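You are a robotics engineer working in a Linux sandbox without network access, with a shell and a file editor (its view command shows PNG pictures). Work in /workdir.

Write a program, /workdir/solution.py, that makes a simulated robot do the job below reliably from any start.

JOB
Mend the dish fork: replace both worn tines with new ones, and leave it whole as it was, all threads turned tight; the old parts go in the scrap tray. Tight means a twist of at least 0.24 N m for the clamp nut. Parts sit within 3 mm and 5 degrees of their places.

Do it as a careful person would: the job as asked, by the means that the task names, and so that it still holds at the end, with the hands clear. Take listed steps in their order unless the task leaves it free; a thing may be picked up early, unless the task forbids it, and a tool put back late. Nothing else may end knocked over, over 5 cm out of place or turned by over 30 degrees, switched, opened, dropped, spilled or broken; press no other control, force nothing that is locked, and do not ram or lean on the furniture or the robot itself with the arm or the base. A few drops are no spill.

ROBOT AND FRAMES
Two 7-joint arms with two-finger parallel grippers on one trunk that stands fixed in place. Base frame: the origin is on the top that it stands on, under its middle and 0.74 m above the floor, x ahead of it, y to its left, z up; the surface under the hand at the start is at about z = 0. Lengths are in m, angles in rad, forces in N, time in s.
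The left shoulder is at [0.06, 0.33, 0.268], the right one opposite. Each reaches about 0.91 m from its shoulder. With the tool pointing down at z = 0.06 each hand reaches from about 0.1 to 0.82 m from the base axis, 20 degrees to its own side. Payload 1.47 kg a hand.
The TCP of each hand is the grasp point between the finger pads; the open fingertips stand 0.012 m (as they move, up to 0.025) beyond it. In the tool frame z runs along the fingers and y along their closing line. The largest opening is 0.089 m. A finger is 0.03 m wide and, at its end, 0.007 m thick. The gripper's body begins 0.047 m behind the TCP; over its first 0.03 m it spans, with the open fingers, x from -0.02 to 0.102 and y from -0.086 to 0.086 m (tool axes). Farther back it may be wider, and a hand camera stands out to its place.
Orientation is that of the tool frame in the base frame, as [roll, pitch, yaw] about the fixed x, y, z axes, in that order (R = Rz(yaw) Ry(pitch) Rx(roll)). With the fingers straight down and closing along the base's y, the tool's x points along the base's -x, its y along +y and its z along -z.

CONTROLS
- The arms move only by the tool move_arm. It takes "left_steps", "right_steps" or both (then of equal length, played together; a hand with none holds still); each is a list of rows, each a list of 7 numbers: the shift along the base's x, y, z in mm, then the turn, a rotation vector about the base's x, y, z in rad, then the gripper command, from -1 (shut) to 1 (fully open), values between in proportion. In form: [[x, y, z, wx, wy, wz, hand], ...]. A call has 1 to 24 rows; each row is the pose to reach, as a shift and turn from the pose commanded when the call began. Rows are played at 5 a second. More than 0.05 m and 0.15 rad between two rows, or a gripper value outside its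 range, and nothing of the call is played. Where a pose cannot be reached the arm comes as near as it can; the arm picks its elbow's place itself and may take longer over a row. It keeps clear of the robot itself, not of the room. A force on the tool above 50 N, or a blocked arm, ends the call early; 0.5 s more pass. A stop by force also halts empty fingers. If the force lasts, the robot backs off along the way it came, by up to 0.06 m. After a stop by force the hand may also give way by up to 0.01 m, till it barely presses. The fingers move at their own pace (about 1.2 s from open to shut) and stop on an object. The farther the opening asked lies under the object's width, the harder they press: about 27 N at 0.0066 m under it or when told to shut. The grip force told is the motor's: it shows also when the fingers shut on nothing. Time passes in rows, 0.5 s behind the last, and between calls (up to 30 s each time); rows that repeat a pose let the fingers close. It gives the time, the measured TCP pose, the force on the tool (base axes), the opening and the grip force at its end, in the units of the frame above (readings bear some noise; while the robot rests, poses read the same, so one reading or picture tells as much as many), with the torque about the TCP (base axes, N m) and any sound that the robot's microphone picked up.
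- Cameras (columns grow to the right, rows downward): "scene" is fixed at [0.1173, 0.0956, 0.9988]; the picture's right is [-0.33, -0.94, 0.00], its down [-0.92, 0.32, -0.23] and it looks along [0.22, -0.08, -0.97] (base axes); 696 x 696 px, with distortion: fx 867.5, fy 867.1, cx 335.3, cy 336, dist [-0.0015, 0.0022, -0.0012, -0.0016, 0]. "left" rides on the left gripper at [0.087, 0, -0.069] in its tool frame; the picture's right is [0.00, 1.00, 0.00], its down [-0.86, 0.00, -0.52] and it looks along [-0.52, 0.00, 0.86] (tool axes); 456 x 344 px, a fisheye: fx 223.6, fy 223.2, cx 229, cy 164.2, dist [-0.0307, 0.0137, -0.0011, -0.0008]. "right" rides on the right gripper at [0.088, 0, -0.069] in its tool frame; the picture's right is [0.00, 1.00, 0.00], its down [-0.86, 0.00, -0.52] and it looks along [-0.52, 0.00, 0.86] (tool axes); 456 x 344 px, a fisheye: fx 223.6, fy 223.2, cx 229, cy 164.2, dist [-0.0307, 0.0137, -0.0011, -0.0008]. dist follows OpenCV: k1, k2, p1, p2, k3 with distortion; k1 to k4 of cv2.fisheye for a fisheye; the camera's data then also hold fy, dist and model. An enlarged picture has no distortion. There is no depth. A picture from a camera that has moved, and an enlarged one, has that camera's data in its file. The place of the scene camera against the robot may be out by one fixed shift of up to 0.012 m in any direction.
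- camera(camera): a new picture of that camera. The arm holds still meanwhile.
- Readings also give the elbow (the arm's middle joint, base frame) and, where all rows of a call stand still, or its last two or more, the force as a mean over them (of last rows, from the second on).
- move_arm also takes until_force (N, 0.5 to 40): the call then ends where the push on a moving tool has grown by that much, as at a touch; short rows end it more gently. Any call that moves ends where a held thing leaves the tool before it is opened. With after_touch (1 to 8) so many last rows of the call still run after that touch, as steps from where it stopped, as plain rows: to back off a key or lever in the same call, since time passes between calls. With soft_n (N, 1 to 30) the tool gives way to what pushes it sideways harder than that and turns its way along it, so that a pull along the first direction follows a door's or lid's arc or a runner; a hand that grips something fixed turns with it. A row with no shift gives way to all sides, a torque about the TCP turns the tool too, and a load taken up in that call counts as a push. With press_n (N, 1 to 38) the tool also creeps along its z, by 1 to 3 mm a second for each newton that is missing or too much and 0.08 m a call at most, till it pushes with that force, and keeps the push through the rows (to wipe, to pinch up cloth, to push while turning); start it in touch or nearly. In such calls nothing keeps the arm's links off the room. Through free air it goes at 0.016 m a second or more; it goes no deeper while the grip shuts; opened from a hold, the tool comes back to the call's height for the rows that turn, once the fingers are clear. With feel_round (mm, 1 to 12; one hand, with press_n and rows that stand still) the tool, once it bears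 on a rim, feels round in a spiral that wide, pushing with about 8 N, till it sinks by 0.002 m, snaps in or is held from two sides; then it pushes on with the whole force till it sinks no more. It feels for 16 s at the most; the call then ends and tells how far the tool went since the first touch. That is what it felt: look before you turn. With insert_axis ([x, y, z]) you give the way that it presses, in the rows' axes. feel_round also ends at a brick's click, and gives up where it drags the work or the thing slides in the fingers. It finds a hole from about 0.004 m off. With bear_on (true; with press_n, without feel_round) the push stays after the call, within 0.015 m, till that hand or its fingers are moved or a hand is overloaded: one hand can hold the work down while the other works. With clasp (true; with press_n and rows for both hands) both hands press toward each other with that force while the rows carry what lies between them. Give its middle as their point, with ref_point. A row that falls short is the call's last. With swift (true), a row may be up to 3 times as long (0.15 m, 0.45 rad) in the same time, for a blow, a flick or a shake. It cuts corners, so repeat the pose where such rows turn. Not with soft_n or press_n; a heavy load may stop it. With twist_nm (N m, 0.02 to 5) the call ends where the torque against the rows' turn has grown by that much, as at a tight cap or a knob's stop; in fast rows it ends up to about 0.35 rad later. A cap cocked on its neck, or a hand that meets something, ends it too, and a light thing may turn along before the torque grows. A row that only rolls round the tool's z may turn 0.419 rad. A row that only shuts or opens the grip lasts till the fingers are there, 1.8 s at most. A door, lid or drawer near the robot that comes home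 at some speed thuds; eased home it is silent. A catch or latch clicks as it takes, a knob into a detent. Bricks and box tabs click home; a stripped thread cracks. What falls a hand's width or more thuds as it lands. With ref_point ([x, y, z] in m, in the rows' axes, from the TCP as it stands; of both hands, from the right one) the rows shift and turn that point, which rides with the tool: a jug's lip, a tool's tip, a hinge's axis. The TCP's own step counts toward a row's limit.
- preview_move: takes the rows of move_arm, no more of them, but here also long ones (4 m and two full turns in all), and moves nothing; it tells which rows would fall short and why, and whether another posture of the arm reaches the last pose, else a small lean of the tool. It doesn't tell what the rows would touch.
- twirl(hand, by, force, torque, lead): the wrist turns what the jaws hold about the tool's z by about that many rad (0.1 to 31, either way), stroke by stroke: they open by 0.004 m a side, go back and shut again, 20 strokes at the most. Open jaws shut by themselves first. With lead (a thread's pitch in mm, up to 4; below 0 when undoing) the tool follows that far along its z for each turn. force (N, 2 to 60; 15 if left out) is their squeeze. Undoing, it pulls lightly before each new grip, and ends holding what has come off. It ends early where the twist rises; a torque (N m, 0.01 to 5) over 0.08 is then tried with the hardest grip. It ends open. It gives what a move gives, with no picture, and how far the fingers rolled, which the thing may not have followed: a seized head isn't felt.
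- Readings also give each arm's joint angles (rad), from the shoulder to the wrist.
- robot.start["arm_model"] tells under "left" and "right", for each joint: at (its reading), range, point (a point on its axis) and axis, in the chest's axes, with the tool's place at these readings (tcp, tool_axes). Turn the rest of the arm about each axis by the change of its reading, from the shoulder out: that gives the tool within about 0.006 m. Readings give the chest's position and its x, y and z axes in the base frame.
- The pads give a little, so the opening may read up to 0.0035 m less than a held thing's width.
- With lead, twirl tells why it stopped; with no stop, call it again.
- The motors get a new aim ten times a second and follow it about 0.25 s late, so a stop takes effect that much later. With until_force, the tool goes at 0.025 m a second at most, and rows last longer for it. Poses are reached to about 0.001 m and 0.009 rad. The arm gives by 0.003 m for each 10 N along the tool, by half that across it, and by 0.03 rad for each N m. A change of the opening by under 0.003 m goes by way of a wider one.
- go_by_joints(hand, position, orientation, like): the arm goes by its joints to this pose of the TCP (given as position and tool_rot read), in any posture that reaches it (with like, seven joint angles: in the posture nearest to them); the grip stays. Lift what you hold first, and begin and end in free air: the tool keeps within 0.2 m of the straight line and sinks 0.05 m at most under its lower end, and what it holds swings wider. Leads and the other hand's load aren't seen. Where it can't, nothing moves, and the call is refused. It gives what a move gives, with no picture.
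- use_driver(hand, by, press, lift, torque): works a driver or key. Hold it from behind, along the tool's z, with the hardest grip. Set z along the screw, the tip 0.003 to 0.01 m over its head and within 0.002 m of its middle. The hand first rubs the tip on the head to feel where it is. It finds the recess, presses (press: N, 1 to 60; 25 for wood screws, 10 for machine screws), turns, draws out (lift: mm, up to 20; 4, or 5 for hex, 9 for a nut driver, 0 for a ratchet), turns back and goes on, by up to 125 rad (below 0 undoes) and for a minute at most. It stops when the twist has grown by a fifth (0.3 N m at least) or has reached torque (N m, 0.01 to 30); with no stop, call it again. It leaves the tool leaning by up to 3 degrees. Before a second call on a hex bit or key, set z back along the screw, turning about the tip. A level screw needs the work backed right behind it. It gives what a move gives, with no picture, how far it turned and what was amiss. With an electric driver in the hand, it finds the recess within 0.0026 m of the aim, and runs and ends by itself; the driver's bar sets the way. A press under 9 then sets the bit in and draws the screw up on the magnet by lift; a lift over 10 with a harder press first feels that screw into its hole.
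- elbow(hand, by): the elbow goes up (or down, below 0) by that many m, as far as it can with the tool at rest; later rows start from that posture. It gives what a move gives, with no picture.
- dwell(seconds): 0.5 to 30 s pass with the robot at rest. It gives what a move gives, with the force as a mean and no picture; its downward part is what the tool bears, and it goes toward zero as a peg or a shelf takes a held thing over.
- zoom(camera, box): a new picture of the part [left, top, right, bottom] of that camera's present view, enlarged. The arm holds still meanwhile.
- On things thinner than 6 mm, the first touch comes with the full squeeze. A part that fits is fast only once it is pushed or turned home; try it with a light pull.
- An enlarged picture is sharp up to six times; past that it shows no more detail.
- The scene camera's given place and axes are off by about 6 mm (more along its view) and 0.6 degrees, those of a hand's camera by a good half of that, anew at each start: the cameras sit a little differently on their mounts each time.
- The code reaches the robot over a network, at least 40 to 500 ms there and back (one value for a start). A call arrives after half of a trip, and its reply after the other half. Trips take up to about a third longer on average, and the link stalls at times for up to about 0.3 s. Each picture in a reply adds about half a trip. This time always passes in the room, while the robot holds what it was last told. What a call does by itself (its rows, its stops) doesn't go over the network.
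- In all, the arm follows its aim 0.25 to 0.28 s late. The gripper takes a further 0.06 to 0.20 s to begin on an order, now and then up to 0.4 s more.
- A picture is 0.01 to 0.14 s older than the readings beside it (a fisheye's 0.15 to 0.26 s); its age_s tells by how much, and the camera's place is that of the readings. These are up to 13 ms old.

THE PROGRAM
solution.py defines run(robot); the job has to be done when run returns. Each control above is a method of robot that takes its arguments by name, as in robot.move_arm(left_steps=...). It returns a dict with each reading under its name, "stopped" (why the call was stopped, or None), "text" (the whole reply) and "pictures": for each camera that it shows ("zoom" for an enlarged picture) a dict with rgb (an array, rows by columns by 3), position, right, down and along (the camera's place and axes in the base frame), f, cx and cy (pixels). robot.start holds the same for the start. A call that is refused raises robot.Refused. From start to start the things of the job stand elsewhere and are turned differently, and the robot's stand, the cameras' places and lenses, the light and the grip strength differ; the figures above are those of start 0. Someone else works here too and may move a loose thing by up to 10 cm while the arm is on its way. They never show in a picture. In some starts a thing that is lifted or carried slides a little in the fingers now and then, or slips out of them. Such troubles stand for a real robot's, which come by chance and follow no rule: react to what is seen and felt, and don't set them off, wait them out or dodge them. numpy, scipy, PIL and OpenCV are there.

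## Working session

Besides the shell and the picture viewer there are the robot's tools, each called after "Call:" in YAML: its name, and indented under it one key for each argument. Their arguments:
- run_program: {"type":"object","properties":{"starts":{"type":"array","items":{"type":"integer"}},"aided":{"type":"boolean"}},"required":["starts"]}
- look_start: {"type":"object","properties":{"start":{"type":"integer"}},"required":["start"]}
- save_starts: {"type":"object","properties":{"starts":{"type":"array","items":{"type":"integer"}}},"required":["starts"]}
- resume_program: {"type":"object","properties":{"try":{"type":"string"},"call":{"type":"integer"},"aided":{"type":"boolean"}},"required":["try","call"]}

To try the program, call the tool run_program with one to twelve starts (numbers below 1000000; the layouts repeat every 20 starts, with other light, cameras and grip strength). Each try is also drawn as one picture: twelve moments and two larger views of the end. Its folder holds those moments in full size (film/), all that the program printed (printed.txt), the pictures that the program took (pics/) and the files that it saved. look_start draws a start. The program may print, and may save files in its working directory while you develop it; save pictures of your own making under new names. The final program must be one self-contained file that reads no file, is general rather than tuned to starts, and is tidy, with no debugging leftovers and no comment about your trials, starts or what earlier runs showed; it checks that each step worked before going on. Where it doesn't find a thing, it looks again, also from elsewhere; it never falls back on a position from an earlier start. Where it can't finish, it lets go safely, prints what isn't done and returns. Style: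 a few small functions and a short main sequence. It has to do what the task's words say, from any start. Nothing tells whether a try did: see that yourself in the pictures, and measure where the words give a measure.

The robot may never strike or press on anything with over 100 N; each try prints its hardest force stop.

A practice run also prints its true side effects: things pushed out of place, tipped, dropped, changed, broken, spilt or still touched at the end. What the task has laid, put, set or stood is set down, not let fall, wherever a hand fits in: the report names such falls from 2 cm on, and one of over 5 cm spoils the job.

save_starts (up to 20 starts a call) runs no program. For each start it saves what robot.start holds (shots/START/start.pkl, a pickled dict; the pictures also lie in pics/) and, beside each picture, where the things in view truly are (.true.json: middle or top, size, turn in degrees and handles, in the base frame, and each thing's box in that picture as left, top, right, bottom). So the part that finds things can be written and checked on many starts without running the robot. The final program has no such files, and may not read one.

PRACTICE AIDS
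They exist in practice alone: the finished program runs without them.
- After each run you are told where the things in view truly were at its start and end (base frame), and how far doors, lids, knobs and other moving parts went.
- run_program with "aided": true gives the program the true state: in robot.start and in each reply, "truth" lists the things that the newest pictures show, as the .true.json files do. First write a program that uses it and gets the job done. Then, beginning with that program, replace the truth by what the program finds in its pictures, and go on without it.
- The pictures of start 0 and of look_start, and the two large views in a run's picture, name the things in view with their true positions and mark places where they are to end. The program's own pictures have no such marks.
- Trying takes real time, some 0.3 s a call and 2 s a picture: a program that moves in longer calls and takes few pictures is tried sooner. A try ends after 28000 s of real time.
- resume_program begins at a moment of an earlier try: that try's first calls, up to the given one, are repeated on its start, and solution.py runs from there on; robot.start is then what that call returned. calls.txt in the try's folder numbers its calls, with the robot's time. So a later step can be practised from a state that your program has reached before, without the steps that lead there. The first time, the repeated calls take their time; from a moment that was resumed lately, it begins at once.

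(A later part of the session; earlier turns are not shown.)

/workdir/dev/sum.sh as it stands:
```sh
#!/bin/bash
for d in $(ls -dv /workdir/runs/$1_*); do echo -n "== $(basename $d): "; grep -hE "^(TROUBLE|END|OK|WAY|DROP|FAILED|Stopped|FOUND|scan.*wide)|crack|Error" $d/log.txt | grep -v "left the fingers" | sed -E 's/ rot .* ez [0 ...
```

Call:
run_program:
  starts: [115,118,119,111,112,106,110,113,107,109,102,114]

```text
start 115: the program ran to its end; ended at 1074 s after 406 calls; force stops 0; side effects: none; picture: runs/024_start115/film.png
truly, at the start (base frame, m): new tine middle [0.409, 0.046, 0.009], turned 93.0 degrees; new tine middle [0.46, 0.02, 0.009], turned -89.0 degrees; fork hood middle [0.296, -0.1, 0.065], turned -90.0 degrees; worn tine middle [0.27, -0.011, 0.053], turned -90.0 degrees; worn tine middle [0.322, -0.011, 0.053], turned -90.0 degrees; scrap tray top [0.414, 0.301, 0.004], turned -103.0 degrees; scrap tray middle [0.414, 0.301, 0.015], turned -103.0 degrees; leaflet middle [0.594, -0.112, 0.133], turned -91.0 degrees
truly, at the end (base frame, m): new tine middle [0.27, -0.011, 0.053], turned -90.0 degrees; new tine middle [0.322, -0.011, 0.053], turned -90.0 degrees; clamp plate middle [0.297, -0.101, 0.062], turned -90.0 degrees; fork hood middle [0.296, -0.1, 0.065], turned -90.0 degrees; worn tine middle [0.406, 0.28, 0.013], turned -13.0 degrees; worn tine middle [0.42, 0.322, 0.013], turned -13.0 degrees; leaflet middle [0.594, -0.112, 0.133], turned -91.0 degrees

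start 118: the program ran to its end; ended at 1010 s after 412 calls; force stops 0; side effects: none; picture: runs/024_start118/film.png
truly, at the start (base frame, m): new tine middle [0.382, -0.083, 0.009], turned -83.0 degrees; new tine middle [0.446, 0.016, 0.009], turned 94.0 degrees; fork hood middle [0.296, -0.1, 0.065], turned -90.0 degrees; worn tine middle [0.27, -0.011, 0.053], turned -90.0 degrees; worn tine middle [0.322, -0.011, 0.053], turned -90.0 degrees; scrap tray top [0.427, 0.288, 0.004], turned -90.0 degrees; scrap tray middle [0.427, 0.288, 0.015], turned -90.0 degrees; leaflet middle [0.625, -0.03, 0.133], turned -90.0 degrees
truly, at the end (base frame, m): new tine middle [0.269, -0.01, 0.054], turned -90.0 degrees; new tine middle [0.323, -0.011, 0.053], turned -90.0 degrees; clamp plate middle [0.296, -0.1, 0.062], turned -90.0 degrees; fork hood middle [0.296, -0.1, 0.065], turned -90.0 degrees; worn tine middle [0.425, 0.31, 0.013], turned 0.0 degrees; worn tine middle [0.429, 0.267, 0.013], turned 0.0 degrees; leaflet middle [0.625, -0.03, 0.133], turned -90.0 degrees

start 119: the program ran to its end; ended at 1047 s after 380 calls; force stops 0; side effects: none; picture: runs/024_start119/film.png
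truly, at the start (base frame, m): new tine middle [0.384, 0.066, 0.009], turned 109.0 degrees; new tine middle [0.46, 0.039, 0.009], turned -88.0 degrees; fork hood middle [0.296, -0.1, 0.065], turned -90.0 degrees; worn tine middle [0.27, -0.011, 0.053], turned -90.0 degrees; worn tine middle [0.322, -0.011, 0.053], turned -90.0 degrees; scrap tray top [0.331, 0.311, 0.004], turned -83.0 degrees; leaflet middle [0.603, -0.047, 0.133], turned -87.0 degrees; scrap tray middle [0.331, 0.311, 0.015], turned -83.0 degrees
truly, at the end (base frame, m): new tine middle [0.269, -0.011, 0.053], turned -90.0 degrees; new tine middle [0.322, -0.012, 0.053], turned -90.0 degrees; clamp plate middle [0.296, -0.1, 0.062], turned -90.0 degrees; fork hood middle [0.296, -0.1, 0.065], turned -90.0 degrees; worn tine middle [0.328, 0.332, 0.013], turned 7.0 degrees; worn tine middle [0.333, 0.289, 0.013], turned 8.0 degrees; scrap tray top [0.331, 0.311, 0.004], turned -83.0 degrees; leaflet middle [0.603, -0.047, 0.133], turned -87.0 degrees

start 111: the program ran to its end; ended at 1089 s after 364 calls; force stops 0; side effects: none; picture: runs/024_start111/film.png
truly, at the start (base frame, m): new tine middle [0.397, -0.031, 0.009], turned 101.0 degrees; new tine middle [0.465, 0.024, 0.009], turned -86.0 degrees; fork hood middle [0.296, -0.1, 0.065], turned -90.0 degrees; worn tine middle [0.27, -0.011, 0.053], turned -90.0 degrees; worn tine middle [0.322, -0.011, 0.053], turned -90.0 degrees; scrap tray top [0.448, 0.256, 0.004], turned -90.0 degrees; leaflet middle [0.605, -0.1, 0.133], turned -90.0 degrees; scrap tray middle [0.448, 0.256, 0.015], turned -90.0 degrees; stop pin middle [0.361, -0.45, 0.011], turned 90.0 degrees; stop pin middle [0.416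, -0.45, 0.011], turned 90.0 degrees
truly, at the end (base frame, m): new tine middle [0.27, -0.011, 0.054], turned -90.0 degrees; new tine middle [0.322, -0.012, 0.053], turned -90.0 degrees; clamp plate middle [0.297, -0.101, 0.062], turned -90.0 degrees; fork hood middle [0.296, -0.1, 0.065], turned -90.0 degrees; worn tine middle [0.447, 0.278, 0.013], turned 0.0 degrees; worn tine middle [0.445, 0.233, 0.013], turned 0.0 degrees; scrap tray top [0.448, 0.256, 0.004], turned -90.0 degrees; leaflet middle [0.605, -0.1, 0.133], turned -90.0 degrees

start 112: the program ran to its end; ended at 979 s after 379 calls; force stops 0; side effects: none; picture: runs/024_start112/film.png
truly, at the start (base frame, m): new tine middle [0.374, 0.006, 0.009], turned -96.0 degrees; new tine middle [0.448, -0.016, 0.009], turned -89.0 degrees; fork hood middle [0.296, -0.1, 0.065], turned -90.0 degrees; worn tine middle [0.27, -0.011, 0.053], turned -90.0 degrees; worn tine middle [0.322, -0.011, 0.053], turned -90.0 degrees; scrap tray top [0.336, 0.217, 0.004], turned -87.0 degrees; scrap tray middle [0.336, 0.217, 0.015], turned -87.0 degrees; leaflet middle [0.606, -0.025, 0.133], turned -86.0 degrees; stop pin middle [0.416, -0.45, 0.011], turned 90.0 degrees; stop pin middle [0.361, -0.45, 0.011], turned 90.0 degrees; thumb nut middle [0.416, -0.51, 0.009], turned 90.0 degrees; thumb nut middle [0.356, -0.51, 0.009], turned 90.0 degrees
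truly, at the end (base frame, m): new tine middle [0.269, -0.011, 0.053], turned -90.0 degrees; new tine middle [0.322, -0.012, 0.053], turned -90.0 degrees; clamp plate middle [0.296, -0.101, 0.062], turned -90.0 degrees; fork hood middle [0.296, -0.1, 0.065], turned -90.0 degrees; worn tine middle [0.335, 0.239, 0.013], turned 3.0 degrees; worn tine middle [0.336, 0.195, 0.013], turned 3.0 degrees; scrap tray top [0.336, 0.217, 0.004], turned -87.0 degrees; leaflet middle [0.606, -0.025, 0.133], turned -86.0 degrees; scrap tray middle [0.336, 0.217, 0.015], turned -87.0 degrees

start 106: the program ran to its end; ended at 657 s after 178 calls; force stops 0; side effects: none; picture: runs/024_start106/film.png
truly, at the start (base frame, m): new tine middle [0.367, 0.022, 0.009], turned -82.0 degrees; new tine middle [0.458, 0.048, 0.009], turned 109.0 degrees; fork hood middle [0.296, -0.1, 0.065], turned -90.0 degrees; worn tine middle [0.27, -0.011, 0.053], turned -90.0 degrees; worn tine middle [0.322, -0.011, 0.053], turned -90.0 degrees; scrap tray top [0.333, 0.254, 0.004], turned -97.0 degrees; scrap tray middle [0.333, 0.254, 0.015], turned -97.0 degrees; leaflet middle [0.625, -0.03, 0.133], turned -90.0 degrees
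truly, at the end (base frame, m): new tine middle [0.367, 0.022, 0.009], turned -82.0 degrees; new tine middle [0.459, 0.048, 0.009], turned 110.0 degrees; clamp plate middle [0.259, 0.09, 0.019], turned -104.0 degrees; clamp nut middle [0.177, 0.018, 0.009], turned 106.0 degrees; fork hood middle [0.156, -0.08, 0.028], turned -90.0 degrees; worn tine middle [0.284, 0.106, 0.021], turned -27.0 degrees; worn tine middle [0.374, 0.057, 0.019], turned -53.0 degrees; scrap tray top [0.333, 0.254, 0.004], turned -97.0 degrees; scrap tray middle [0.333, 0.254, 0.015], turned -97.0 degrees; leaflet middle [0.625, -0.03, 0.133], turned -90.0 degrees

start 110: the program ran to its end; ended at 1154 s after 437 calls; force stops 0; side effects: none; picture: runs/024_start110/film.png
truly, at the start (base frame, m): new tine middle [0.136, 0.047, 0.009], turned 77.0 degrees; new tine middle [0.424, 0.031, 0.009], turned -75.0 degrees; fork hood middle [0.296, -0.1, 0.065], turned -90.0 degrees; worn tine middle [0.27, -0.011, 0.053], turned -90.0 degrees; worn tine middle [0.322, -0.011, 0.053], turned -90.0 degrees; scrap tray top [0.305, 0.257, 0.004], turned -85.0 degrees; leaflet middle [0.603, -0.048, 0.133], turned -89.0 degrees; scrap tray middle [0.305, 0.257, 0.015], turned -85.0 degrees
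truly, at the end (base frame, m): new tine middle [0.27, -0.011, 0.053], turned -90.0 degrees; new tine middle [0.321, -0.011, 0.053], turned -90.0 degrees; clamp plate middle [0.297, -0.1, 0.062], turned -90.0 degrees; fork hood middle [0.296, -0.1, 0.065], turned -90.0 degrees; worn tine middle [0.304, 0.278, 0.013], turned 5.0 degrees; worn tine middle [0.303, 0.236, 0.013], turned 5.0 degrees; scrap tray top [0.305, 0.257, 0.004], turned -85.0 degrees; leaflet middle [0.603, -0.048, 0.133], turned -89.0 degrees

start 113: the program ran to its end; ended at 975 s after 348 calls; force stops 0; side effects: none; picture: runs/024_start113/film.png
truly, at the start (base frame, m): new tine middle [0.382, 0.179, 0.009], turned 104.0 degrees; new tine middle [0.463, 0.115, 0.009], turned -85.0 degrees; fork hood middle [0.296, 0.0, 0.065], turned -90.0 degrees; worn tine middle [0.27, 0.089, 0.053], turned -90.0 degrees; worn tine middle [0.322, 0.089, 0.053], turned -90.0 degrees; scrap tray top [0.367, 0.411, 0.004], turned -74.0 degrees; leaflet middle [0.615, 0.077, 0.133], turned -90.0 degrees; scrap tray middle [0.367, 0.411, 0.015], turned -74.0 degrees; yellow lane button middle [0.271, 0.654, 0.024], turned -90.0 degrees; red lane button middle [0.221, 0.654, 0.024], turned -90.0 degrees; blue lane button middle [0.321, 0.706, 0.024], turned -90.0 degrees; white lane button middle [0.271, 0.706, 0.024], turned -90.0 degrees; button holder middle [0.246, 0.68, 0.012], turned -90.0 degrees
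truly, at the end (base frame, m): new tine middle [0.27, 0.088, 0.053], turned -90.0 degrees; new tine middle [0.322, 0.089, 0.053], turned -90.0 degrees; fork hood middle [0.296, 0.0, 0.065], turned -90.0 degrees; worn tine middle [0.362, 0.431, 0.013], turned 16.0 degrees; worn tine middle [0.374, 0.389, 0.013], turned 16.0 degrees; scrap tray top [0.367, 0.411, 0.004], turned -74.0 degrees; leaflet middle [0.615, 0.077, 0.133], turned -90.0 degrees

start 107: the program ran to its end; ended at 876 s after 277 calls; force stops 0; side effects: none; picture: runs/024_start107/film.png
truly, at the start (base frame, m): new tine middle [0.446, 0.153, 0.009], turned -96.0 degrees; new tine middle [0.161, 0.037, 0.009], turned -75.0 degrees; fork hood middle [0.296, 0.0, 0.065], turned -90.0 degrees; worn tine middle [0.27, 0.089, 0.053], turned -90.0 degrees; worn tine middle [0.322, 0.089, 0.053], turned -90.0 degrees; scrap tray top [0.268, 0.397, 0.004], turned -103.0 degrees; stop pin middle [0.416, -0.35, 0.011], turned 90.0 degrees; thumb nut middle [0.416, -0.41, 0.009], turned 90.0 degrees; stop pin middle [0.361, -0.35, 0.011], turned 90.0 degrees; scrap tray middle [0.268, 0.397, 0.015], turned -103.0 degrees; stop bar middle [0.441, -0.5, 0.006], turned -2.0 degrees; thumb nut middle [0.356, -0.41, 0.009], turned 90.0 degrees; tag reader middle [0.356, -0.475, 0.008], turned -86.0 degrees; yellow lane button middle [0.271, 0.654, 0.024], turned -90.0 degrees; blue lane button middle [0.321, 0.706, 0.024], turned -90.0 degrees; red lane button middle [0.221, 0.654, 0.024], turned -90.0 degrees
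truly, at the end (base frame, m): new tine middle [0.322, 0.088, 0.053], turned -90.0 degrees; new tine middle [0.27, 0.089, 0.053], turned -90.0 degrees; fork hood middle [0.296, 0.0, 0.065], turned -90.0 degrees; worn tine middle [0.261, 0.375, 0.013], turned -13.0 degrees; worn tine middle [0.27, 0.421, 0.013], turned -13.0 degrees; scrap tray top [0.268, 0.397, 0.004], turned -103.0 degrees; leaflet middle [0.62, 0.129, 0.133], turned -91.0 degrees

start 109: the program ran to its end; ended at 969 s after 348 calls; force stops 0; side effects: none; picture: runs/024_start109/film.png
truly, at the start (base frame, m): new tine middle [0.159, 0.061, 0.009], turned -125.0 degrees; new tine middle [0.29, 0.201, 0.009], turned 0.0 degrees; fork hood middle [0.296, -0.05, 0.065], turned -90.0 degrees; worn tine middle [0.27, 0.039, 0.053], turned -90.0 degrees; worn tine middle [0.322, 0.039, 0.053], turned -90.0 degrees; scrap tray top [0.28, 0.351, 0.004], turned -112.0 degrees; scrap tray middle [0.28, 0.351, 0.015], turned -112.0 degrees; stop pin middle [0.416, -0.4, 0.011], turned 90.0 degrees; thumb nut middle [0.416, -0.46, 0.009], turned 90.0 degrees; stop pin middle [0.361, -0.4, 0.011], turned 90.0 degrees; thumb nut middle [0.356, -0.46, 0.009], turned 90.0 degrees; stop bar middle [0.441, -0.55, 0.006], turned -2.0 degrees; yellow lane button middle [0.271, 0.604, 0.024], turned -90.0 degrees; tag reader middle [0.356, -0.525, 0.008], turned -86.0 degrees; red lane button middle [0.221, 0.604, 0.024], turned -90.0 degrees; blue lane button middle [0.321, 0.656, 0.024], turned -90.0 degrees
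truly, at the end (base frame, m): new tine middle [0.271, 0.039, 0.053], turned -90.0 degrees; new tine middle [0.321, 0.039, 0.053], turned -90.0 degrees; fork hood middle [0.296, -0.05, 0.065], turned -90.0 degrees; worn tine middle [0.27, 0.331, 0.013], turned -22.0 degrees; worn tine middle [0.287, 0.372, 0.013], turned -22.0 degrees; scrap tray top [0.28, 0.351, 0.004], turned -112.0 degrees; leaflet middle [0.625, 0.02, 0.133], turned -90.0 degrees

start 102: the program ran to its end; ended at 1257 s after 448 calls; force stops 0; side effects: none; picture: runs/024_start102/film.png
truly, at the start (base frame, m): new tine middle [0.294, 0.126, 0.009], turned -15.0 degrees; new tine middle [0.469, 0.073, 0.009], turned 100.0 degrees; fork hood middle [0.296, -0.1, 0.065], turned -90.0 degrees; worn tine middle [0.27, -0.011, 0.053], turned -90.0 degrees; worn tine middle [0.322, -0.011, 0.053], turned -90.0 degrees; scrap tray top [0.402, 0.289, 0.004], turned -83.0 degrees; scrap tray middle [0.402, 0.289, 0.015], turned -83.0 degrees; leaflet middle [0.623, -0.05, 0.133], turned -90.0 degrees
truly, at the end (base frame, m): new tine middle [0.27, -0.011, 0.053], turned -90.0 degrees; new tine middle [0.321, -0.01, 0.053], turned -90.0 degrees; fork hood middle [0.296, -0.1, 0.065], turned -90.0 degrees; worn tine middle [0.4, 0.309, 0.013], turned 6.0 degrees; worn tine middle [0.414, 0.269, 0.014], turned -173.0 degrees; scrap tray top [0.402, 0.289, 0.004], turned -83.0 degrees; leaflet middle [0.623, -0.05, 0.133], turned -90.0 degrees

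start 114: the program ran to its end; ended at 1052 s after 401 calls; force stops 0; side effects: none; picture: runs/024_start114/film.png
truly, at the start (base frame, m): new tine middle [0.108, 0.14, 0.009], turned 113.0 degrees; new tine middle [0.419, 0.138, 0.009], turned -59.0 degrees; fork hood middle [0.296, 0.1, 0.065], turned -90.0 degrees; worn tine middle [0.27, 0.189, 0.053], turned -90.0 degrees; worn tine middle [0.322, 0.189, 0.053], turned -90.0 degrees; scrap tray top [0.341, 0.516, 0.004], turned -106.0 degrees; scrap tray middle [0.341, 0.516, 0.015], turned -106.0 degrees; yellow lane button middle [0.271, 0.754, 0.024], turned -90.0 degrees; red lane button middle [0.221, 0.754, 0.024], turned -90.0 degrees; blue lane button middle [0.321, 0.806, 0.024], turned -90.0 degrees; white lane button middle [0.271, 0.806, 0.024], turned -90.0 degrees; button holder middle [0.246, 0.78, 0.012], turned -90.0 degrees; black lane button middle [0.171, 0.754, 0.024], turned -90.0 degrees; orange lane button middle [0.221, 0.806, 0.024], turned -90.0 degrees; leaflet middle [0.617, 0.177, 0.133], turned -90.0 degrees
truly, at the end (base frame, m): new tine middle [0.27, 0.19, 0.053], turned -90.0 degrees; new tine middle [0.323, 0.189, 0.053], turned -90.0 degrees; clamp plate middle [0.297, 0.1, 0.062], turned -90.0 degrees; fork hood middle [0.296, 0.1, 0.065], turned -90.0 degrees; worn tine middle [0.332, 0.495, 0.013], turned -16.0 degrees; worn tine middle [0.346, 0.536, 0.013], turned -16.0 degrees; scrap tray top [0.341, 0.516, 0.004], turned -106.0 degrees; leaflet middle [0.617, 0.177, 0.133], turned -90.0 degrees
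```

```bash
cd /workdir; dev/sum.sh 024 70; echo; grep -v "refine\|  fit" runs/024_start106/log.txt | tail -n 120 | cut -c1-200 | grep -v "^    #"
```

```text
== 024_start102: F 23 [296 -100 62] tilt 0 s0.88|F 26 [295 -100 62] tilt 0 s0.97|F 34 [379 80 21] tilt 109 s0.63|WAY|ok|F 58 [472 78 8] tilt 0 s0.79|ok|ok|ok|T 76 left hand did not arrive (None)|T 80 left hand did not arrive (None)|T 84 left hand did not arrive (None)|T 88 left hand did not arrive (None)|ok|END 1256 real 2073|
== 024_start106: w26|F 27 [259 90 20] tilt 24 s0.90|T 28 no room to grasp clamp plate|F 29 [259 90 20] tilt 25 s0.93|T 30 no room to grasp clamp plate|F 31 [259 90 20] tilt 25 s0.91|T 32 no room to grasp clamp plate|F 33 [259 90 20] tilt 25 s0.91|T 34 no room to grasp clamp plate|F 35 [259 90 20] tilt 25 s0.94|T 36 no room to grasp clamp plate|F 37 [260 90 20] tilt 26 s0.92|T 38 no room to grasp clamp plate|F 39 [259 90 20] tilt 25 s0.91|T 40 no room to grasp clamp plate|Stopped: no room to grasp clamp plate Not done: take clamp plate off, |END 656 real 1086|
== 024_start107: ok|ok|ok|ok|T 62 left hand did not arrive (None)|ok|END 876 real 1445|
== 024_start109: ok|T 49 new tine stopped 17 mm short|ok|ok|ok|T 65 left hand did not arrive (None)|T 69 left hand did not arrive (None)|T 73 left hand did not arrive (None)|T 77 left hand did not arrive (None)|ok|END 968 real 1547|
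== 024_start110: F 35 [271 -11 53] tilt 0 s0.93|ok|ok|ok|ok|T 66 left hand did not arrive (None)|T 70 left hand did not arrive (None)|T 74 left hand did not arrive (None)|T 78 left hand did not arrive (None)|T 82 left hand did not arrive (None)|T 86 left hand did not arrive (None)|T 90 left hand did not arrive (None)|T 94 left hand did not arrive (None)|Stopped: left hand did not arrive (None) Not done: fit hood.|END 1154 real 1922|
== 024_start111: ok|ok|ok|ok|T 62 left hand did not arrive (None)|T 66 left hand did not arrive (None)|T 70 left hand did not arrive (None)|T 74 left hand did not arrive (None)|T 78 left hand did not arrive (None)|T 82 left hand did not arrive (None)|T 86 left hand did not arrive (None)|T 90 left hand did not arrive (None)|Stopped: left hand did not arrive (None) Not done: fit hood.|END 1088 real 1776|
== 024_start112: ok|ok|ok|ok|T 62 left hand did not arrive (None)|T 66 left hand did not arrive (None)|T 70 left hand did not arrive (None)|T 74 left hand did not arrive (None)|T 78 left hand did not arrive (None)|T 82 left hand did not arrive (None)|T 86 left hand did not arrive (None)|T 90 left hand did not arrive (None)|Stopped: left hand did not arrive (None) Not done: fit hood.|END 979 real 1651|
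== 024_start113: F 42 [382 180 9] tilt 0 s0.81|ok|ok|ok|ok|T 66 left hand did not arrive (None)|T 70 left hand did not arrive (None)|T 74 left hand did not arrive (None)|ok|END 975 real 1557|
== 024_start114: T 43 new tine stopped 6 mm short|ok|ok|ok|ok|T 65 left hand did not arrive (None)|T 69 left hand did not arrive (None)|T 73 left hand did not arrive (None)|T 77 left hand did not arrive (None)|T 81 left hand did not arrive (None)|T 85 left hand did not arrive (None)|T 89 left hand did not arrive (None)|T 93 left hand did not arrive (None)|Stopped: left hand did not arrive (None) Not done: fit hood.|END 1052 real 1749|
== 024_start115: F 42 [414 -45 8] tilt 0 s0.73|ok|F 52 [460 20 8] tilt 0 s0.72|ok|ok|ok|T 70 left hand did not arrive (None)|T 74 left hand did not arrive (None)|T 78 left hand did not arrive (None)|T 82 left hand did not arrive (None)|T 86 left hand did not arrive (None)|T 90 left hand did not arrive (None)|T 94 left hand did not arrive (None)|T 98 left hand did not arrive (None)|Stopped: left hand did not arrive (None) Not done: fit hood.|END 1074 real 1785|
== 024_start118: T 28 scrap tray is not where it was seen|T 45 new tine stopped 17 mm short|ok|ok|ok|ok|T 67 left hand did not arrive (None)|T 71 left hand did not arrive (None)|T 75 left hand did not arrive (None)|T 79 left hand did not arrive (None)|T 83 left hand did not arrive (None)|T 87 left hand did not arrive (None)|T 91 left hand did not arrive (None)|T 95 left hand did not arrive (None)|Stopped: left hand did not arrive (None) Not done: fit hood.|END 1010 real 1700|
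== 024_start119: ok|ok|ok|ok|T 62 left hand did not arrive (None)|T 66 left hand did not arrive (None)|T 70 left hand did not arrive (None)|T 74 left hand did not arrive (None)|T 78 left hand did not arrive (None)|T 82 left hand did not arrive (None)|T 86 left hand did not arrive (None)|T 90 left hand did not arrive (None)|Stopped: left hand did not arrive (None) Not done: fit hood.|END 1047 real 1727|

unscrew nut [sim 113 real 204]
set_aside nut [sim 300 real 482]
set_down nut [sim 300 real 483]
  down nut short -1.3
set_aside clamp plate [sim 322 real 531]
close_on clamp plate [sim 328 real 538]
set_down clamp plate [sim 338 real 555]
TROUBLE 24 the clamp plate has left the fingers
set_aside clamp plate [sim 355 real 596]
search clamp plate [sim 355 real 596]
scan 25 close PLATE [268. 112.  33.]
scan 26 wide PLATE [259.  90.  19.]
scan 27 close PLATE [259.  90.  20.]
FOUND 27 [259.  90.  20.] tilt 24 s0.90
TROUBLE 28 no room to grasp the clamp plate
set_aside clamp plate [sim 446 real 743]
search clamp plate [sim 446 real 743]
scan 29 close PLATE [260.  90.  20.]
FOUND 29 [259.  90.  20.] tilt 25 s0.93
TROUBLE 30 no room to grasp the clamp plate
set_aside clamp plate [sim 481 real 799]
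search clamp plate [sim 481 real 799]
scan 31 close PLATE [259.  91.  20.]
FOUND 31 [259.  90.  20.] tilt 25 s0.91
TROUBLE 32 no room to grasp the clamp plate
set_aside clamp plate [sim 516 real 856]
search clamp plate [sim 516 real 856]
scan 33 close PLATE [260.  90.  20.]
FOUND 33 [259.  90.  20.] tilt 25 s0.91
TROUBLE 34 no room to grasp the clamp plate
set_aside clamp plate [sim 551 real 914]
search clamp plate [sim 551 real 914]
scan 35 close PLATE [259.  91.  20.]
FOUND 35 [259.  90.  20.] tilt 25 s0.94
TROUBLE 36 no room to grasp the clamp plate
set_aside clamp plate [sim 586 real 971]
search clamp plate [sim 586 real 971]
scan 37 close PLATE [259.  91.  20.]
FOUND 37 [260.  90.  20.] tilt 26 s0.92
TROUBLE 38 no room to grasp the clamp plate
set_aside clamp plate [sim 621 real 1028]
search clamp plate [sim 621 real 1028]
scan 39 close PLATE [260.  91.  20.]
FOUND 39 [259.  90.  20.] tilt 25 s0.91
TROUBLE 40 no room to grasp the clamp plate
Stopped: no room to grasp the clamp plate. Not done: take the clamp plate off, scrap a worn tine, scrap a worn tine, fit a new tine, fit a new tine, fit the clamp plate, turn the nut tight, fit the ho
END sim 656 real 1086
```

View /workdir/runs/024_start106/film.png

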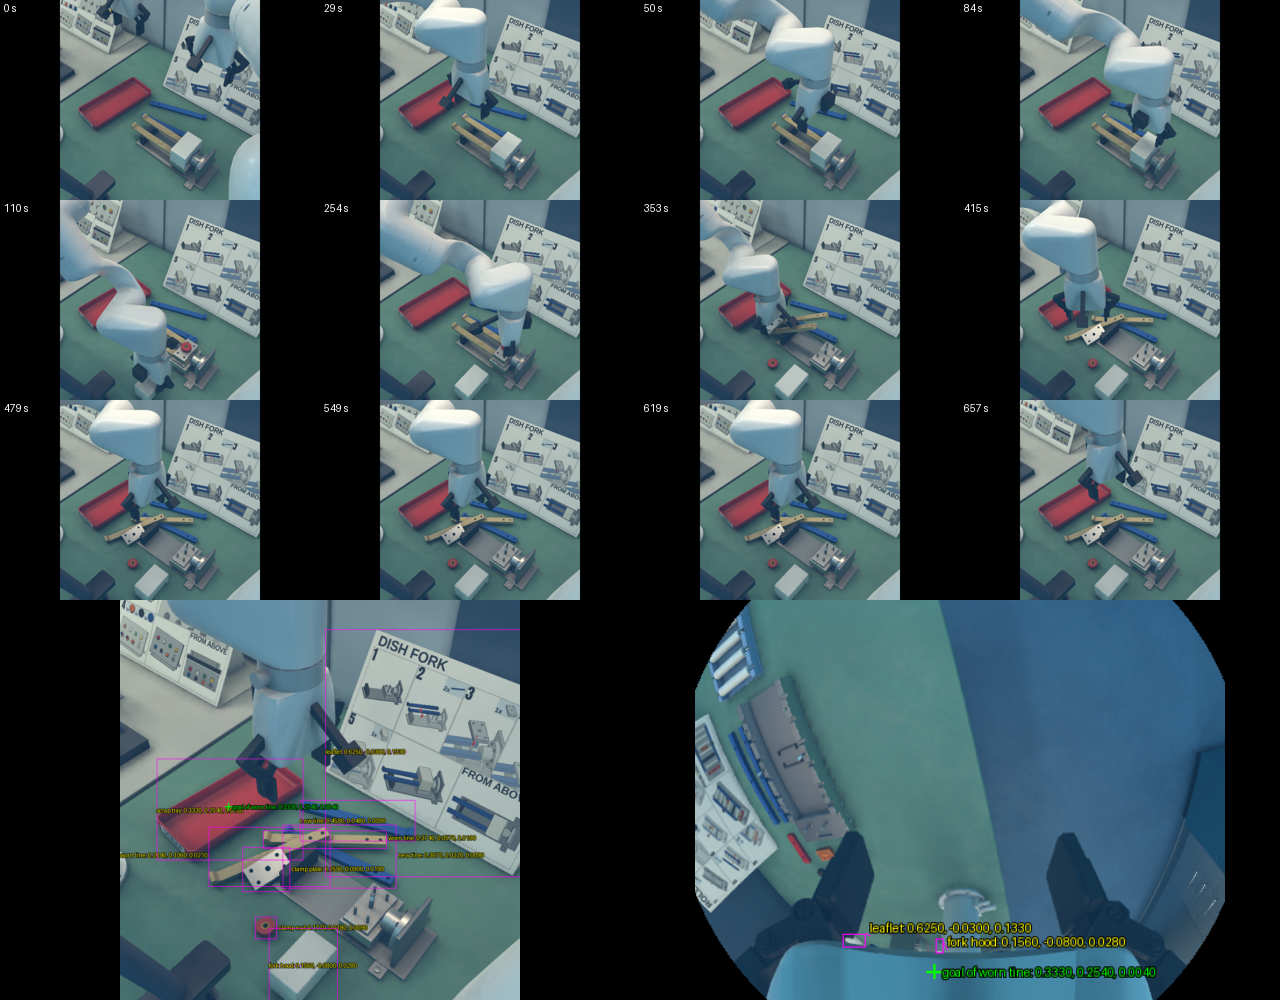

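```bash
cd /workdir && grep -n -A28 "^set_aside clamp plate \[sim 322" runs/024_start106/log.txt | cut -c1-260; echo; grep -n -B22 -A3 "TROUBLE 62" runs/024_start111/log.txt | cut -c1-300
```

```text
91:set_aside clamp plate [sim 322 real 531]
92-    #68 325s move l [176.9  18.4 138.4] rot 0.002 -0.002 -1.026 o 47.8 g 0 F [-0.3, -0.7, 0.6] Tz 0.01 q [1.4, -0.3, -0.2, 2.7, -0.1, 0.8, 0.3] ez 0.56  
93-    #69 327s move l [296.  -99.5 137.2] rot -0.002 0.002 -1.571 o 88.9 g 0 F [-0.7, -1.0, -0.3] Tz 0.0 q [1.4, 0.2, -0.3, 2.1, 0.1, 0.9, -0.6] ez 0.54  
94-    #70 328s move l [295.9 -99.5 135.3] rot -0.002 0.002 -1.569 o 88.9 g 0 F [0.5, -0.4, -0.5] Tz 0.02 q [1.4, 0.2, -0.3, 2.1, 0.1, 0.9, -0.6] ez 0.54  
95-  fit 21 PLATE (295.7,-99.6,57.0 yaw 90.0 up [0. 0. 1.]) share 0.97 d [-0.22  0.19  0.    0.    0.   -0.02] cpu 0.4
96-close_on clamp plate [sim 328 real 538]
97-    #72 331s move l [295.3 -99.6  95.2] rot -0.002 0.000 -1.569 o 88.9 g 0 F [0.1, 0.2, -0.4] Tz 0.02 q [1.4, 0.3, -0.3, 2.1, 0.1, 0.8, -0.6] ez 0.54  
98-    #73 333s move l [295.3 -99.4  75.6] rot -0.002 0.002 -1.569 o 88.9 g 0 F [-0.1, 0.1, 0.4] Tz 0.01 q [1.4, 0.3, -0.3, 2.1, 0.1, 0.7, -0.6] ez 0.53 {'until_force': 5} 
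99-    #74 335s move l [295.4 -99.3  75.8] rot -0.002 0.000 -1.569 o 75.9 g 21 F [-0.5, 0.0, 0.5] Tz 0.0 q [1.4, 0.3, -0.3, 2.1, 0.1, 0.7, -0.6] ez 0.53  
100-    #75 338s move l [295.2 -99.4 103.3] rot -0.002 0.000 -1.569 o 75.9 g 21 F [0.2, -0.4, -0.1] Tz -0.02 q [1.4, 0.2, -0.3, 2.1, 0.1, 0.8, -0.6] ez 0.54  
101-set_down clamp plate [sim 338 real 555]
102-    #76 343s move l [295.5 -99.5 138.4] rot -0.002 0.000 -1.569 o 75.9 g 21 F [0.6, -1.3, -1.0] Tz 0.01 q [1.4, 0.2, -0.3, 2.1, 0.1, 0.9, -0.6] ez 0.55  
103-    #77 346s move l [275.5 120.2 138.3] rot -0.000 0.000 -1.569 o 75.9 g 21 F [-0.3, -0.4, 0.4] Tz 0.01 q [1.2, -0.5, -0.4, 2.7, -0.3, 0.9, -0.6] ez 0.55  
104-    #78 349s move l [275.6 121.   47.2] rot -0.000 0.000 -1.569 o 75.9 g 21 F [0.6, 1.0, 0.6] Tz 0.0 q [1.2, -0.2, -0.5, 2.8, -0.2, 0.5, -0.7] ez 0.56  
105-  fit 22 PLATE (275.5,121.8,28.7 yaw 90.5 up [ 0. -0.  1.]) share 0.77 d [-0.49  1.12  0.27  0.    0.    0.55] cpu 0.3
106-  fit 23 PLATE (275.4,121.0,29.0 yaw 90.2 up [-0.03 -0.01  1.  ]) share 0.98 d [-0.55  0.29  0.6  -1.87 -0.3   0.21] cpu 0.4
107-    #80 352s move l [282.6 116.5  38.8] rot 0.041 0.008 -1.564 o 81.1 g 20 F [0.3, 11.7, 29.1] Tz 0.33 q [1.2, -0.1, -0.5, 2.8, -0.2, 0.4, -0.6] ez 0.56  
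108-TROUBLE 24 the clamp plate has left the fingers
109-    #83 355s move l [276.6 118.2  56.4] rot -0.005 0.037 -1.579 o 76.2 g 21 F [-0.3, -0.4, -1.1] Tz 0.0 q [1.2, -0.2, -0.5, 2.8, -0.2, 0.6, -0.6] ez 0.56 {'until_force': 15} 
110-set_aside clamp plate [sim 355 real 596]
111-search clamp plate [sim 355 real 596]
112-    #84 356s move l [276.7 118.  137.9] rot -0.005 0.037 -1.579 o 76.2 g 21 F [0.1, -0.6, -0.8] Tz -0.01 q [1.2, -0.5, -0.4, 2.7, -0.3, 0.9, -0.6] ez 0.55  
113-    #85 359s move l [239.6  60.  210. ] rot -0.002 0.000 -2.335 o 89.0 g 0 F [-0.1, -0.5, 0.5] Tz 0.02 q [1.5, -0.5, -0.4, 2.5, -0.2, 1.1, -1.1] ez 0.54  
114-    #87 363s move l [339.7  60.  210.2] rot -0.000 -0.002 -0.764 o 89.0 g 0 F [-0.9, 0.5, 0.1] Tz 0.04 q [1.2, -0.3, -0.4, 2.4, -0.1, 1.0, 0.1] ez 0.56  
115-    #89 367s move l [340.3 179.8 209.4] rot -0.002 0.004 0.805 o 89.0 g 0 F [-0.3, -0.1, 0.7] Tz 0.0 q [0.8, -0.5, -0.3, 2.6, -0.1, 1.1, 1.4] ez 0.55  
116-    #91 373s move l [280.5  40.  210.4] rot 0.002 0.000 -1.552 o 89.0 g 0 F [-0.2, -0.1, -0.9] Tz -0.05 q [1.4, -0.4, -0.4, 2.4, -0.2, 1.1, -0.5] ez 0.56  
117-scan 25 close PLATE [268. 112.  33.]
118-  refine [283. 117.  26.] up [-0.02 -0.05  1.  ] 0.16
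119-  refine [269. 112.  33.] up [-0.85  0.11 -0.51] 0.58

277-    #205 795s move l [155.8 -80.4  72.8] rot 0.002 -0.003 0.002 o 72.1 g 0 F [0.3, -0.8, 0.3] Tz -0.05 q [0.8, 0.1, 0.6, 2.4, -0.1, 0.6, 1.4] ez 0.55  
278-    #206 797s move l [155.8 -80.9  52.8] rot 0.001 -0.003 0.002 o 72.1 g 0 F [-0.7, -0.1, -0.6] Tz 0.0 q [0.8, 0.2, 0.5, 2.4, -0.2, 0.6, 1.5] ez 0.54 {'until_force': 5} 
279-    #207 799s move l [155.7 -80.5  52.5] rot 0.002 -0.002 0.002 o 55.3 g 28 F [-1.4, -0.2, -0.3] Tz -0.02 q [0.8, 0.2, 0.5, 2.4, -0.2, 0.6, 1.5] ez 0.54  
280-    #208 802s move l [156.  -80.5  81.7] rot 0.002 -0.002 0.002 o 55.3 g 28 F [-0.1, 0.4, -1.7] Tz 0.03 q [0.8, 0.1, 0.6, 2.4, -0.1, 0.6, 1.4] ez 0.56  
281-set_down hood [sim 802 real 1264]
282-    #209 804s move l [155.9 -80.3 166.1] rot 0.002 -0.002 0.004 o 55.3 g 28 F [-1.4, 1.0, -0.5] Tz 0.01 q [0.8, -0.1, 0.6, 2.3, 0.1, 0.9, 1.3] ez 0.56  
283-    #210 806s move l [296.6 -98.9 166.2] rot 0.002 -0.002 0.002 o 55.3 g 27 F [0.8, -0.3, 0.1] Tz 0.01 q [0.6, 0.1, 0.4, 2.1, -0.1, 0.9, 1.1] ez 0.55  
284-    #211 808s move l [295.6 -99.5 158.9] rot 0.002 -0.002 0.002 o 55.3 g 27 F [0.2, -0.1, -0.1] Tz 0.0 q [0.6, 0.2, 0.4, 2.1, -0.1, 0.9, 1.1] ez 0.55  
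285-  fit 60 HOOD (295.8,-99.7,106.5 yaw 90.0 up [-0. -0.  1.]) share 0.93 d [ 0.01 -0.05  0.08 -0.   -0.    0.12] cpu 0.3
286-  fit 61 HOOD (295.4,-99.7,106.0 yaw 90.1 up [-0.    0.02  1.  ]) share 0.89 d [-0.46 -0.07 -0.38 -0.05  1.17  0.21] cpu 0.5
287-    #213 810s move l [294.7 -99.9 140.3] rot 0.002 -0.002 0.002 o 55.3 g 28 F [0.8, 0.2, -0.1] Tz 0.02 q [0.6, 0.2, 0.4, 2.1, -0.1, 0.9, 1.2] ez 0.55  
288-    #214 812s move l [ 294.7 -100.   140.5] rot 0.002 -0.002 0.002 o 55.3 g 28 F [-0.4, -0.2, -0.4] Tz 0.0 q [0.6, 0.2, 0.4, 2.1, -0.1, 0.9, 1.2] ez 0.55  
289-    #215 813s move l [296.5 -99.7 140.1] rot 0.002 -0.002 0.002 o 55.3 g 27 F [0.6, -0.5, -0.3] Tz 0.01 q [0.6, 0.2, 0.4, 2.1, -0.1, 0.9, 1.2] ez 0.55  
290-    #216 814s move l [296.4 -99.7 140.1] rot 0.002 -0.002 0.002 o 55.3 g 27 F [-0.8, -0.2, 0.2] Tz -0.01 q [0.6, 0.2, 0.4, 2.1, -0.1, 0.9, 1.2] ez 0.55  
291-    #217 816s move l [296.4 -99.7 140.9] rot 0.002 -0.002 0.002 o 55.3 g 28 F [0.1, -0.3, -0.1] Tz -0.03 q [0.6, 0.2, 0.4, 2.1, -0.1, 0.9, 1.2] ez 0.55  
292-    #218 821s move l [ 296.  -100.1   95. ] rot 0.002 -0.002 0.002 o 55.3 g 27 F [0.0, 0.1, -1.0] Tz 0.0 q [0.7, 0.3, 0.4, 2.1, -0.2, 0.8, 1.2] ez 0.54 {'until_force': 4.0} 
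293-    #219 823s move l [ 295.4 -100.    89.5] rot 0.002 -0.002 0.002 o 55.3 g 27 F [-2.3, 1.2, -0.5] Tz 0.0 q [0.7, 0.3, 0.4, 2.1, -0.2, 0.7, 1.2] ez 0.54 {'until_force': 4.0} ['heard: snap', 'stopped in row 4 (left hand): the force on the tool changed ']
294-    #220 826s move l [ 295.3 -100.1   89.5] rot 0.002 -0.002 0.002 o 55.3 g 28 F [-6.3, 12.2, 20.2] Tz 0.02 q [0.7, 0.3, 0.4, 2.1, -0.2, 0.7, 1.2] ez 0.54 {'press_n': 22} 
295-  down hood short 0.1
296-    #221 828s move l [ 295.6 -100.4   89.4] rot 0.001 -0.003 0.002 o 72.6 g 0 F [-0.4, 0.2, -0.4] Tz -0.03 q [0.7, 0.3, 0.4, 2.1, -0.2, 0.7, 1.2] ez 0.54  ['heard: pop']
297-    #222 830s move l [ 295.6 -100.1  139.6] rot 0.001 -0.003 0.002 o 72.6 g 0 F [-0.6, -0.1, 0.8] Tz 0.02 q [0.6, 0.2, 0.4, 2.1, -0.1, 0.9, 1.2] ez 0.55  
298-    #223 831s move l [296.1 -99.8 129.4] rot 0.001 -0.003 0.002 o 72.6 g 0 F [0.5, -0.1, 0.2] Tz -0.01 q [0.6, 0.2, 0.4, 2.1, -0.1, 0.8, 1.2] ez 0.55 {'until_force': 15} 
299:TROUBLE 62 the left hand did not arrive (None)
300-    #226 834s move l [296.3 -99.7 159.1] rot 0.001 -0.003 0.002 o 72.6 g 0 F [-0.2, -0.6, -0.3] Tz 0.0 q [0.6, 0.2, 0.4, 2.1, -0.1, 0.9, 1.1] ez 0.55 {'until_force': 15} 
301-fit hood [sim 834 real 1318]
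302-    #227 836s move l [ 295.6 -100.1  150. ] rot 0.001 -0.003 0.002 o 72.6 g 0 F [0.6, 0.7, -0.5] Tz 0.0 q [0.6, 0.2, 0.4, 2.1, -0.1, 0.9, 1.1] ez 0.55  
```

```bash
cd /workdir && for r in 017_start4 017_start6; do echo == $r; grep -n "pop\|snap" runs/$r/log.txt | cut -c1-260;  tail -n 14 runs/$r/log.txt | cut -c1-230; done; for d in runs/024_*; do echo -n "$d: "; grep -o "heard: [a-z ]*" $d/log.txt | sed 's/heard: //' | tr '\n' ',' ; echo; done; grep -n -A14 "    def move" dev/main_v3.py | head -40; grep -n -A7 "def let_go" dev/main_v3.py
```

```text
== 017_start4
49:    #34 87s move l [295.9  99.  117.6] rot 0.000 0.002 -0.003 o 55.1 g 28 F [0.2, 0.6, -0.7] Tz 0.02 q [0.8, -0.3, -0.1, 2.7, -0.0, 0.7, 0.8] ez 0.56  ['heard: pop']
326:    #249 766s move l [297.1 100.   91. ] rot -0.000 0.000 0.003 o 55.0 g 27 F [-0.1, 1.4, -1.4] Tz -0.02 q [0.4, -0.2, 0.4, 2.7, 0.2, 0.6, 0.7] ez 0.56 {'until_force': 4.0} ['heard: snap', 'stopped in row 4 (left hand): the force on the tool changed ']
    #244 756s move l [297.6 100.8 141.5] rot 0.000 0.000 0.003 o 55.0 g 28 F [-0.4, 0.5, -0.3] Tz -0.01 q [0.4, -0.4, 0.4, 2.7, 0.2, 0.8, 0.6] ez 0.56  
    #245 757s move l [298.   99.7 141.2] rot 0.000 0.000 -0.005 o 55.0 g 27 F [0.3, 0.3, -1.0] Tz 0.02 q [0.4, -0.4, 0.4, 2.7, 0.2, 0.8, 0.6] ez 0.56  
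    #246 758s move l [298.   99.8 141.2] rot 0.000 0.000 -0.005 o 55.0 g 27 F [0.3, -0.3, 0.1] Tz 0.03 q [0.4, -0.4, 0.4, 2.7, 0.2, 0.8, 0.6] ez 0.56  
    #247 759s move l [297.8 100.2 142.3] rot -0.000 0.000 0.003 o 55.0 g 27 F [-1.4, 0.9, -0.7] Tz -0.01 q [0.4, -0.4, 0.4, 2.7, 0.2, 0.8, 0.6] ez 0.56  
    #248 764s move l [297.2 100.2  94.7] rot -0.000 0.000 0.003 o 55.0 g 28 F [-0.2, -0.1, -0.5] Tz 0.03 q [0.4, -0.2, 0.4, 2.7, 0.2, 0.7, 0.7] ez 0.56 {'until_force': 4.0} 
    #249 766s move l [297.1 100.   91. ] rot -0.000 0.000 0.003 o 55.0 g 27 F [-0.1, 1.4, -1.4] Tz -0.02 q [0.4, -0.2, 0.4, 2.7, 0.2, 0.6, 0.7] ez 0.56 {'until_force': 4.0} ['heard: snap', 'stopped in row 4 (left hand): the force 
    #250 780s move l [298.9 100.1  89.3] rot 0.002 0.010 0.003 o 55.0 g 28 F [-1.0, 0.3, -0.2] Tz -0.01 q [0.4, -0.2, 0.4, 2.7, 0.2, 0.7, 0.7] ez 0.56 {'press_n': 22, 'feel_round': 3} ['the left tool went since the first touch: [0
  down hood short -1.2
    #251 781s move l [298.9 100.1  89.3] rot 0.002 0.010 0.003 o 72.7 g 0 F [-0.5, -0.6, 0.4] Tz 0.02 q [0.4, -0.2, 0.4, 2.7, 0.2, 0.7, 0.7] ez 0.56  
    #252 783s move l [299.9  99.8 149.5] rot 0.002 0.010 0.005 o 72.7 g 0 F [-0.2, -0.4, 0.4] Tz 0.0 q [0.4, -0.4, 0.4, 2.6, 0.2, 0.9, 0.6] ez 0.56  
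  fit 70 HOOD (295.4,100.0,37.0 yaw 90.3 up [0. 0. 1.]) share 0.99 d [-0.58 -0.14  0.    0.   -0.    0.19] cpu 0.3
OK hood 0.6 0.2
    #254 785s move l [299.2  99.9 290. ] rot 0.002 0.009 0.005 o 72.7 g 0 F [-0.5, -0.1, -0.9] Tz 0.03 q [0.4, -0.5, 0.3, 2.3, 0.2, 1.3, 0.6] ez 0.55  
END sim 785 real 1220
== 017_start6
53:    #38 92s move l [ 296.6 -100.2  116.7] rot -0.002 0.000 0.000 o 55.4 g 22 F [0.3, 0.7, -1.4] Tz 0.0 q [1.1, 0.2, -0.1, 2.1, 0.0, 0.8, 1.1] ez 0.55  ['heard: pop']
324:    #250 812s move l [295.6 -99.8  89.4] rot 0.001 0.000 0.003 o 55.2 g 22 F [-1.7, 0.6, -1.0] Tz 0.02 q [0.8, 0.3, 0.3, 2.1, -0.1, 0.7, 1.2] ez 0.54 {'until_force': 4.0} ['heard: snap', 'stopped in row 4 (left hand): the force on the tool changed ']
    #246 803s move l [295.4 -99.1 159.6] rot -0.002 0.000 0.003 o 55.2 g 22 F [0.5, 0.1, 0.1] Tz -0.02 q [0.8, 0.1, 0.3, 2.1, -0.1, 0.9, 1.1] ez 0.55  
  fit 60 HOOD (295.6,-99.1,107.6 yaw 90.1 up [-0.  0.  1.]) share 0.90 d [-0.06  0.17  0.27 -0.    0.    0.1 ] cpu 0.3
  fit 61 HOOD (295.5,-99.2,107.5 yaw 90.1 up [-0.  0.  1.]) share 0.92 d [-0.15  0.11  0.24 -0.06  0.21  0.12] cpu 0.4
    #248 805s move l [ 295.2 -100.   140.3] rot 0.001 0.000 0.003 o 55.2 g 22 F [0.3, -0.5, -1.4] Tz 0.01 q [0.8, 0.2, 0.3, 2.1, -0.1, 0.9, 1.1] ez 0.55  
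    #249 811s move l [296.2 -99.9  93.3] rot -0.002 0.000 0.003 o 55.2 g 21 F [0.1, 0.1, 0.2] Tz -0.01 q [0.8, 0.3, 0.3, 2.1, -0.1, 0.8, 1.1] ez 0.54 {'until_force': 4.0} 
    #250 812s move l [295.6 -99.8  89.4] rot 0.001 0.000 0.003 o 55.2 g 22 F [-1.7, 0.6, -1.0] Tz 0.02 q [0.8, 0.3, 0.3, 2.1, -0.1, 0.7, 1.2] ez 0.54 {'until_force': 4.0} ['heard: snap', 'stopped in row 4 (left hand): the force on
    #251 827s move l [ 295.7 -100.    88.2] rot 0.000 -0.007 0.005 o 55.2 g 22 F [-0.3, 0.1, 0.3] Tz -0.01 q [0.8, 0.3, 0.3, 2.1, -0.1, 0.7, 1.2] ez 0.54 {'press_n': 22, 'feel_round': 3} ['the left tool went since the first touch:
  down hood short -0.8
    #252 829s move l [ 295.7 -100.    88.2] rot 0.000 -0.007 0.005 o 72.2 g 0 F [0.4, 0.8, -0.2] Tz 0.01 q [0.8, 0.3, 0.3, 2.1, -0.1, 0.7, 1.2] ez 0.54  
    #253 830s move l [ 295.1 -100.4  148.1] rot 0.000 -0.007 0.005 o 72.2 g 0 F [-0.2, 1.1, -0.2] Tz -0.04 q [0.8, 0.2, 0.3, 2.1, -0.1, 0.9, 1.1] ez 0.55  
  fit 62 HOOD (295.9,-99.9,37.0 yaw 90.1 up [-0. -0.  1.]) share 0.94 d [ 0.09 -0.16  0.   -0.    0.    0.12] cpu 0.3
OK hood 0.2 0.1
    #255 833s move l [296.6 -99.3 289.5] rot 0.000 -0.007 0.005 o 72.2 g 0 F [-0.8, 0.6, 0.0] Tz 0.02 q [0.8, 0.0, 0.3, 1.8, -0.0, 1.3, 1.1] ez 0.56  
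END sim 833 real 1244
runs/024_start102: pop,snap,pop,snap,pop,snap,pop,snap,pop,snap,pop,snap,
runs/024_start106: pop,
runs/024_start107: pop,snap,pop,snap,
runs/024_start109: pop,snap,pop,snap,pop,snap,pop,snap,pop,snap,pop,snap,
runs/024_start110: pop,snap,pop,snap,pop,snap,pop,snap,pop,snap,pop,snap,pop,snap,pop,snap,pop,snap,
runs/024_start111: pop,snap,pop,snap,pop,snap,pop,snap,pop,snap,pop,snap,pop,snap,pop,snap,pop,snap,pop,snap,pop,snap,pop,snap,pop,
runs/024_start112: pop,snap,pop,snap,pop,snap,pop,snap,pop,snap,pop,snap,pop,snap,pop,snap,pop,snap,
runs/024_start113: pop,snap,pop,snap,pop,snap,pop,snap,pop,snap,
runs/024_start114: pop,snap,pop,snap,pop,snap,pop,snap,pop,snap,pop,snap,pop,snap,pop,snap,pop,snap,pop,snap,
runs/024_start115: pop,snap,pop,snap,pop,snap,pop,snap,pop,snap,pop,snap,pop,snap,pop,snap,pop,snap,pop,snap,
runs/024_start118: pop,snap,pop,snap,pop,snap,pop,snap,pop,snap,pop,snap,pop,snap,pop,snap,pop,snap,pop,snap,
runs/024_start119: pop,snap,pop,snap,pop,snap,pop,snap,pop,snap,pop,snap,pop,snap,pop,snap,pop,snap,pop,snap,
591:    def move(self, goal, opening=None, stride=None):
592-        """Goes through free air, gently when loaded, and checks that it has arrived."""
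593-        self.asked = self.asked if opening is None else opening
594-        stopped = self.play(self.path(goal, stride or (22.0 if self.held else 35.0)) + [goal])
595-        miss = difference(self.tool, self.aim)
596-        if stopped or np.linalg.norm(miss[:3]) > 6 or np.linalg.norm(miss[3:]) > 0.06:
597-            self.aim = self.tool
598-            raise Trouble(f"the {self.side} hand did not arrive ({stopped})")
599-        self.aim = stepped(self.aim, 0.35 * miss)
600-
601-    def settle(self, goal, point=(0, 0, 0), within=0.5):
602-        """Moves to goal until a point that rides with the tool is truly over its place."""
603-        for _ in range(5):
604-            self.move(goal, stride=12.0)
605-            miss = apply(goal, point) - apply(self.tool, point)
644:    def let_go(self, opening):
645-        """Opens, and draws back along the fingers."""
646-        self.held = None
647-        self.set_fingers(opening)
648-        self.move(self.aim @ pose(z=-HOVER), stride=15.0)
649-
650-    def grips(self, width):
651-        return abs(self.opening - width + 1) < 3.5 and self.squeeze > 8
```

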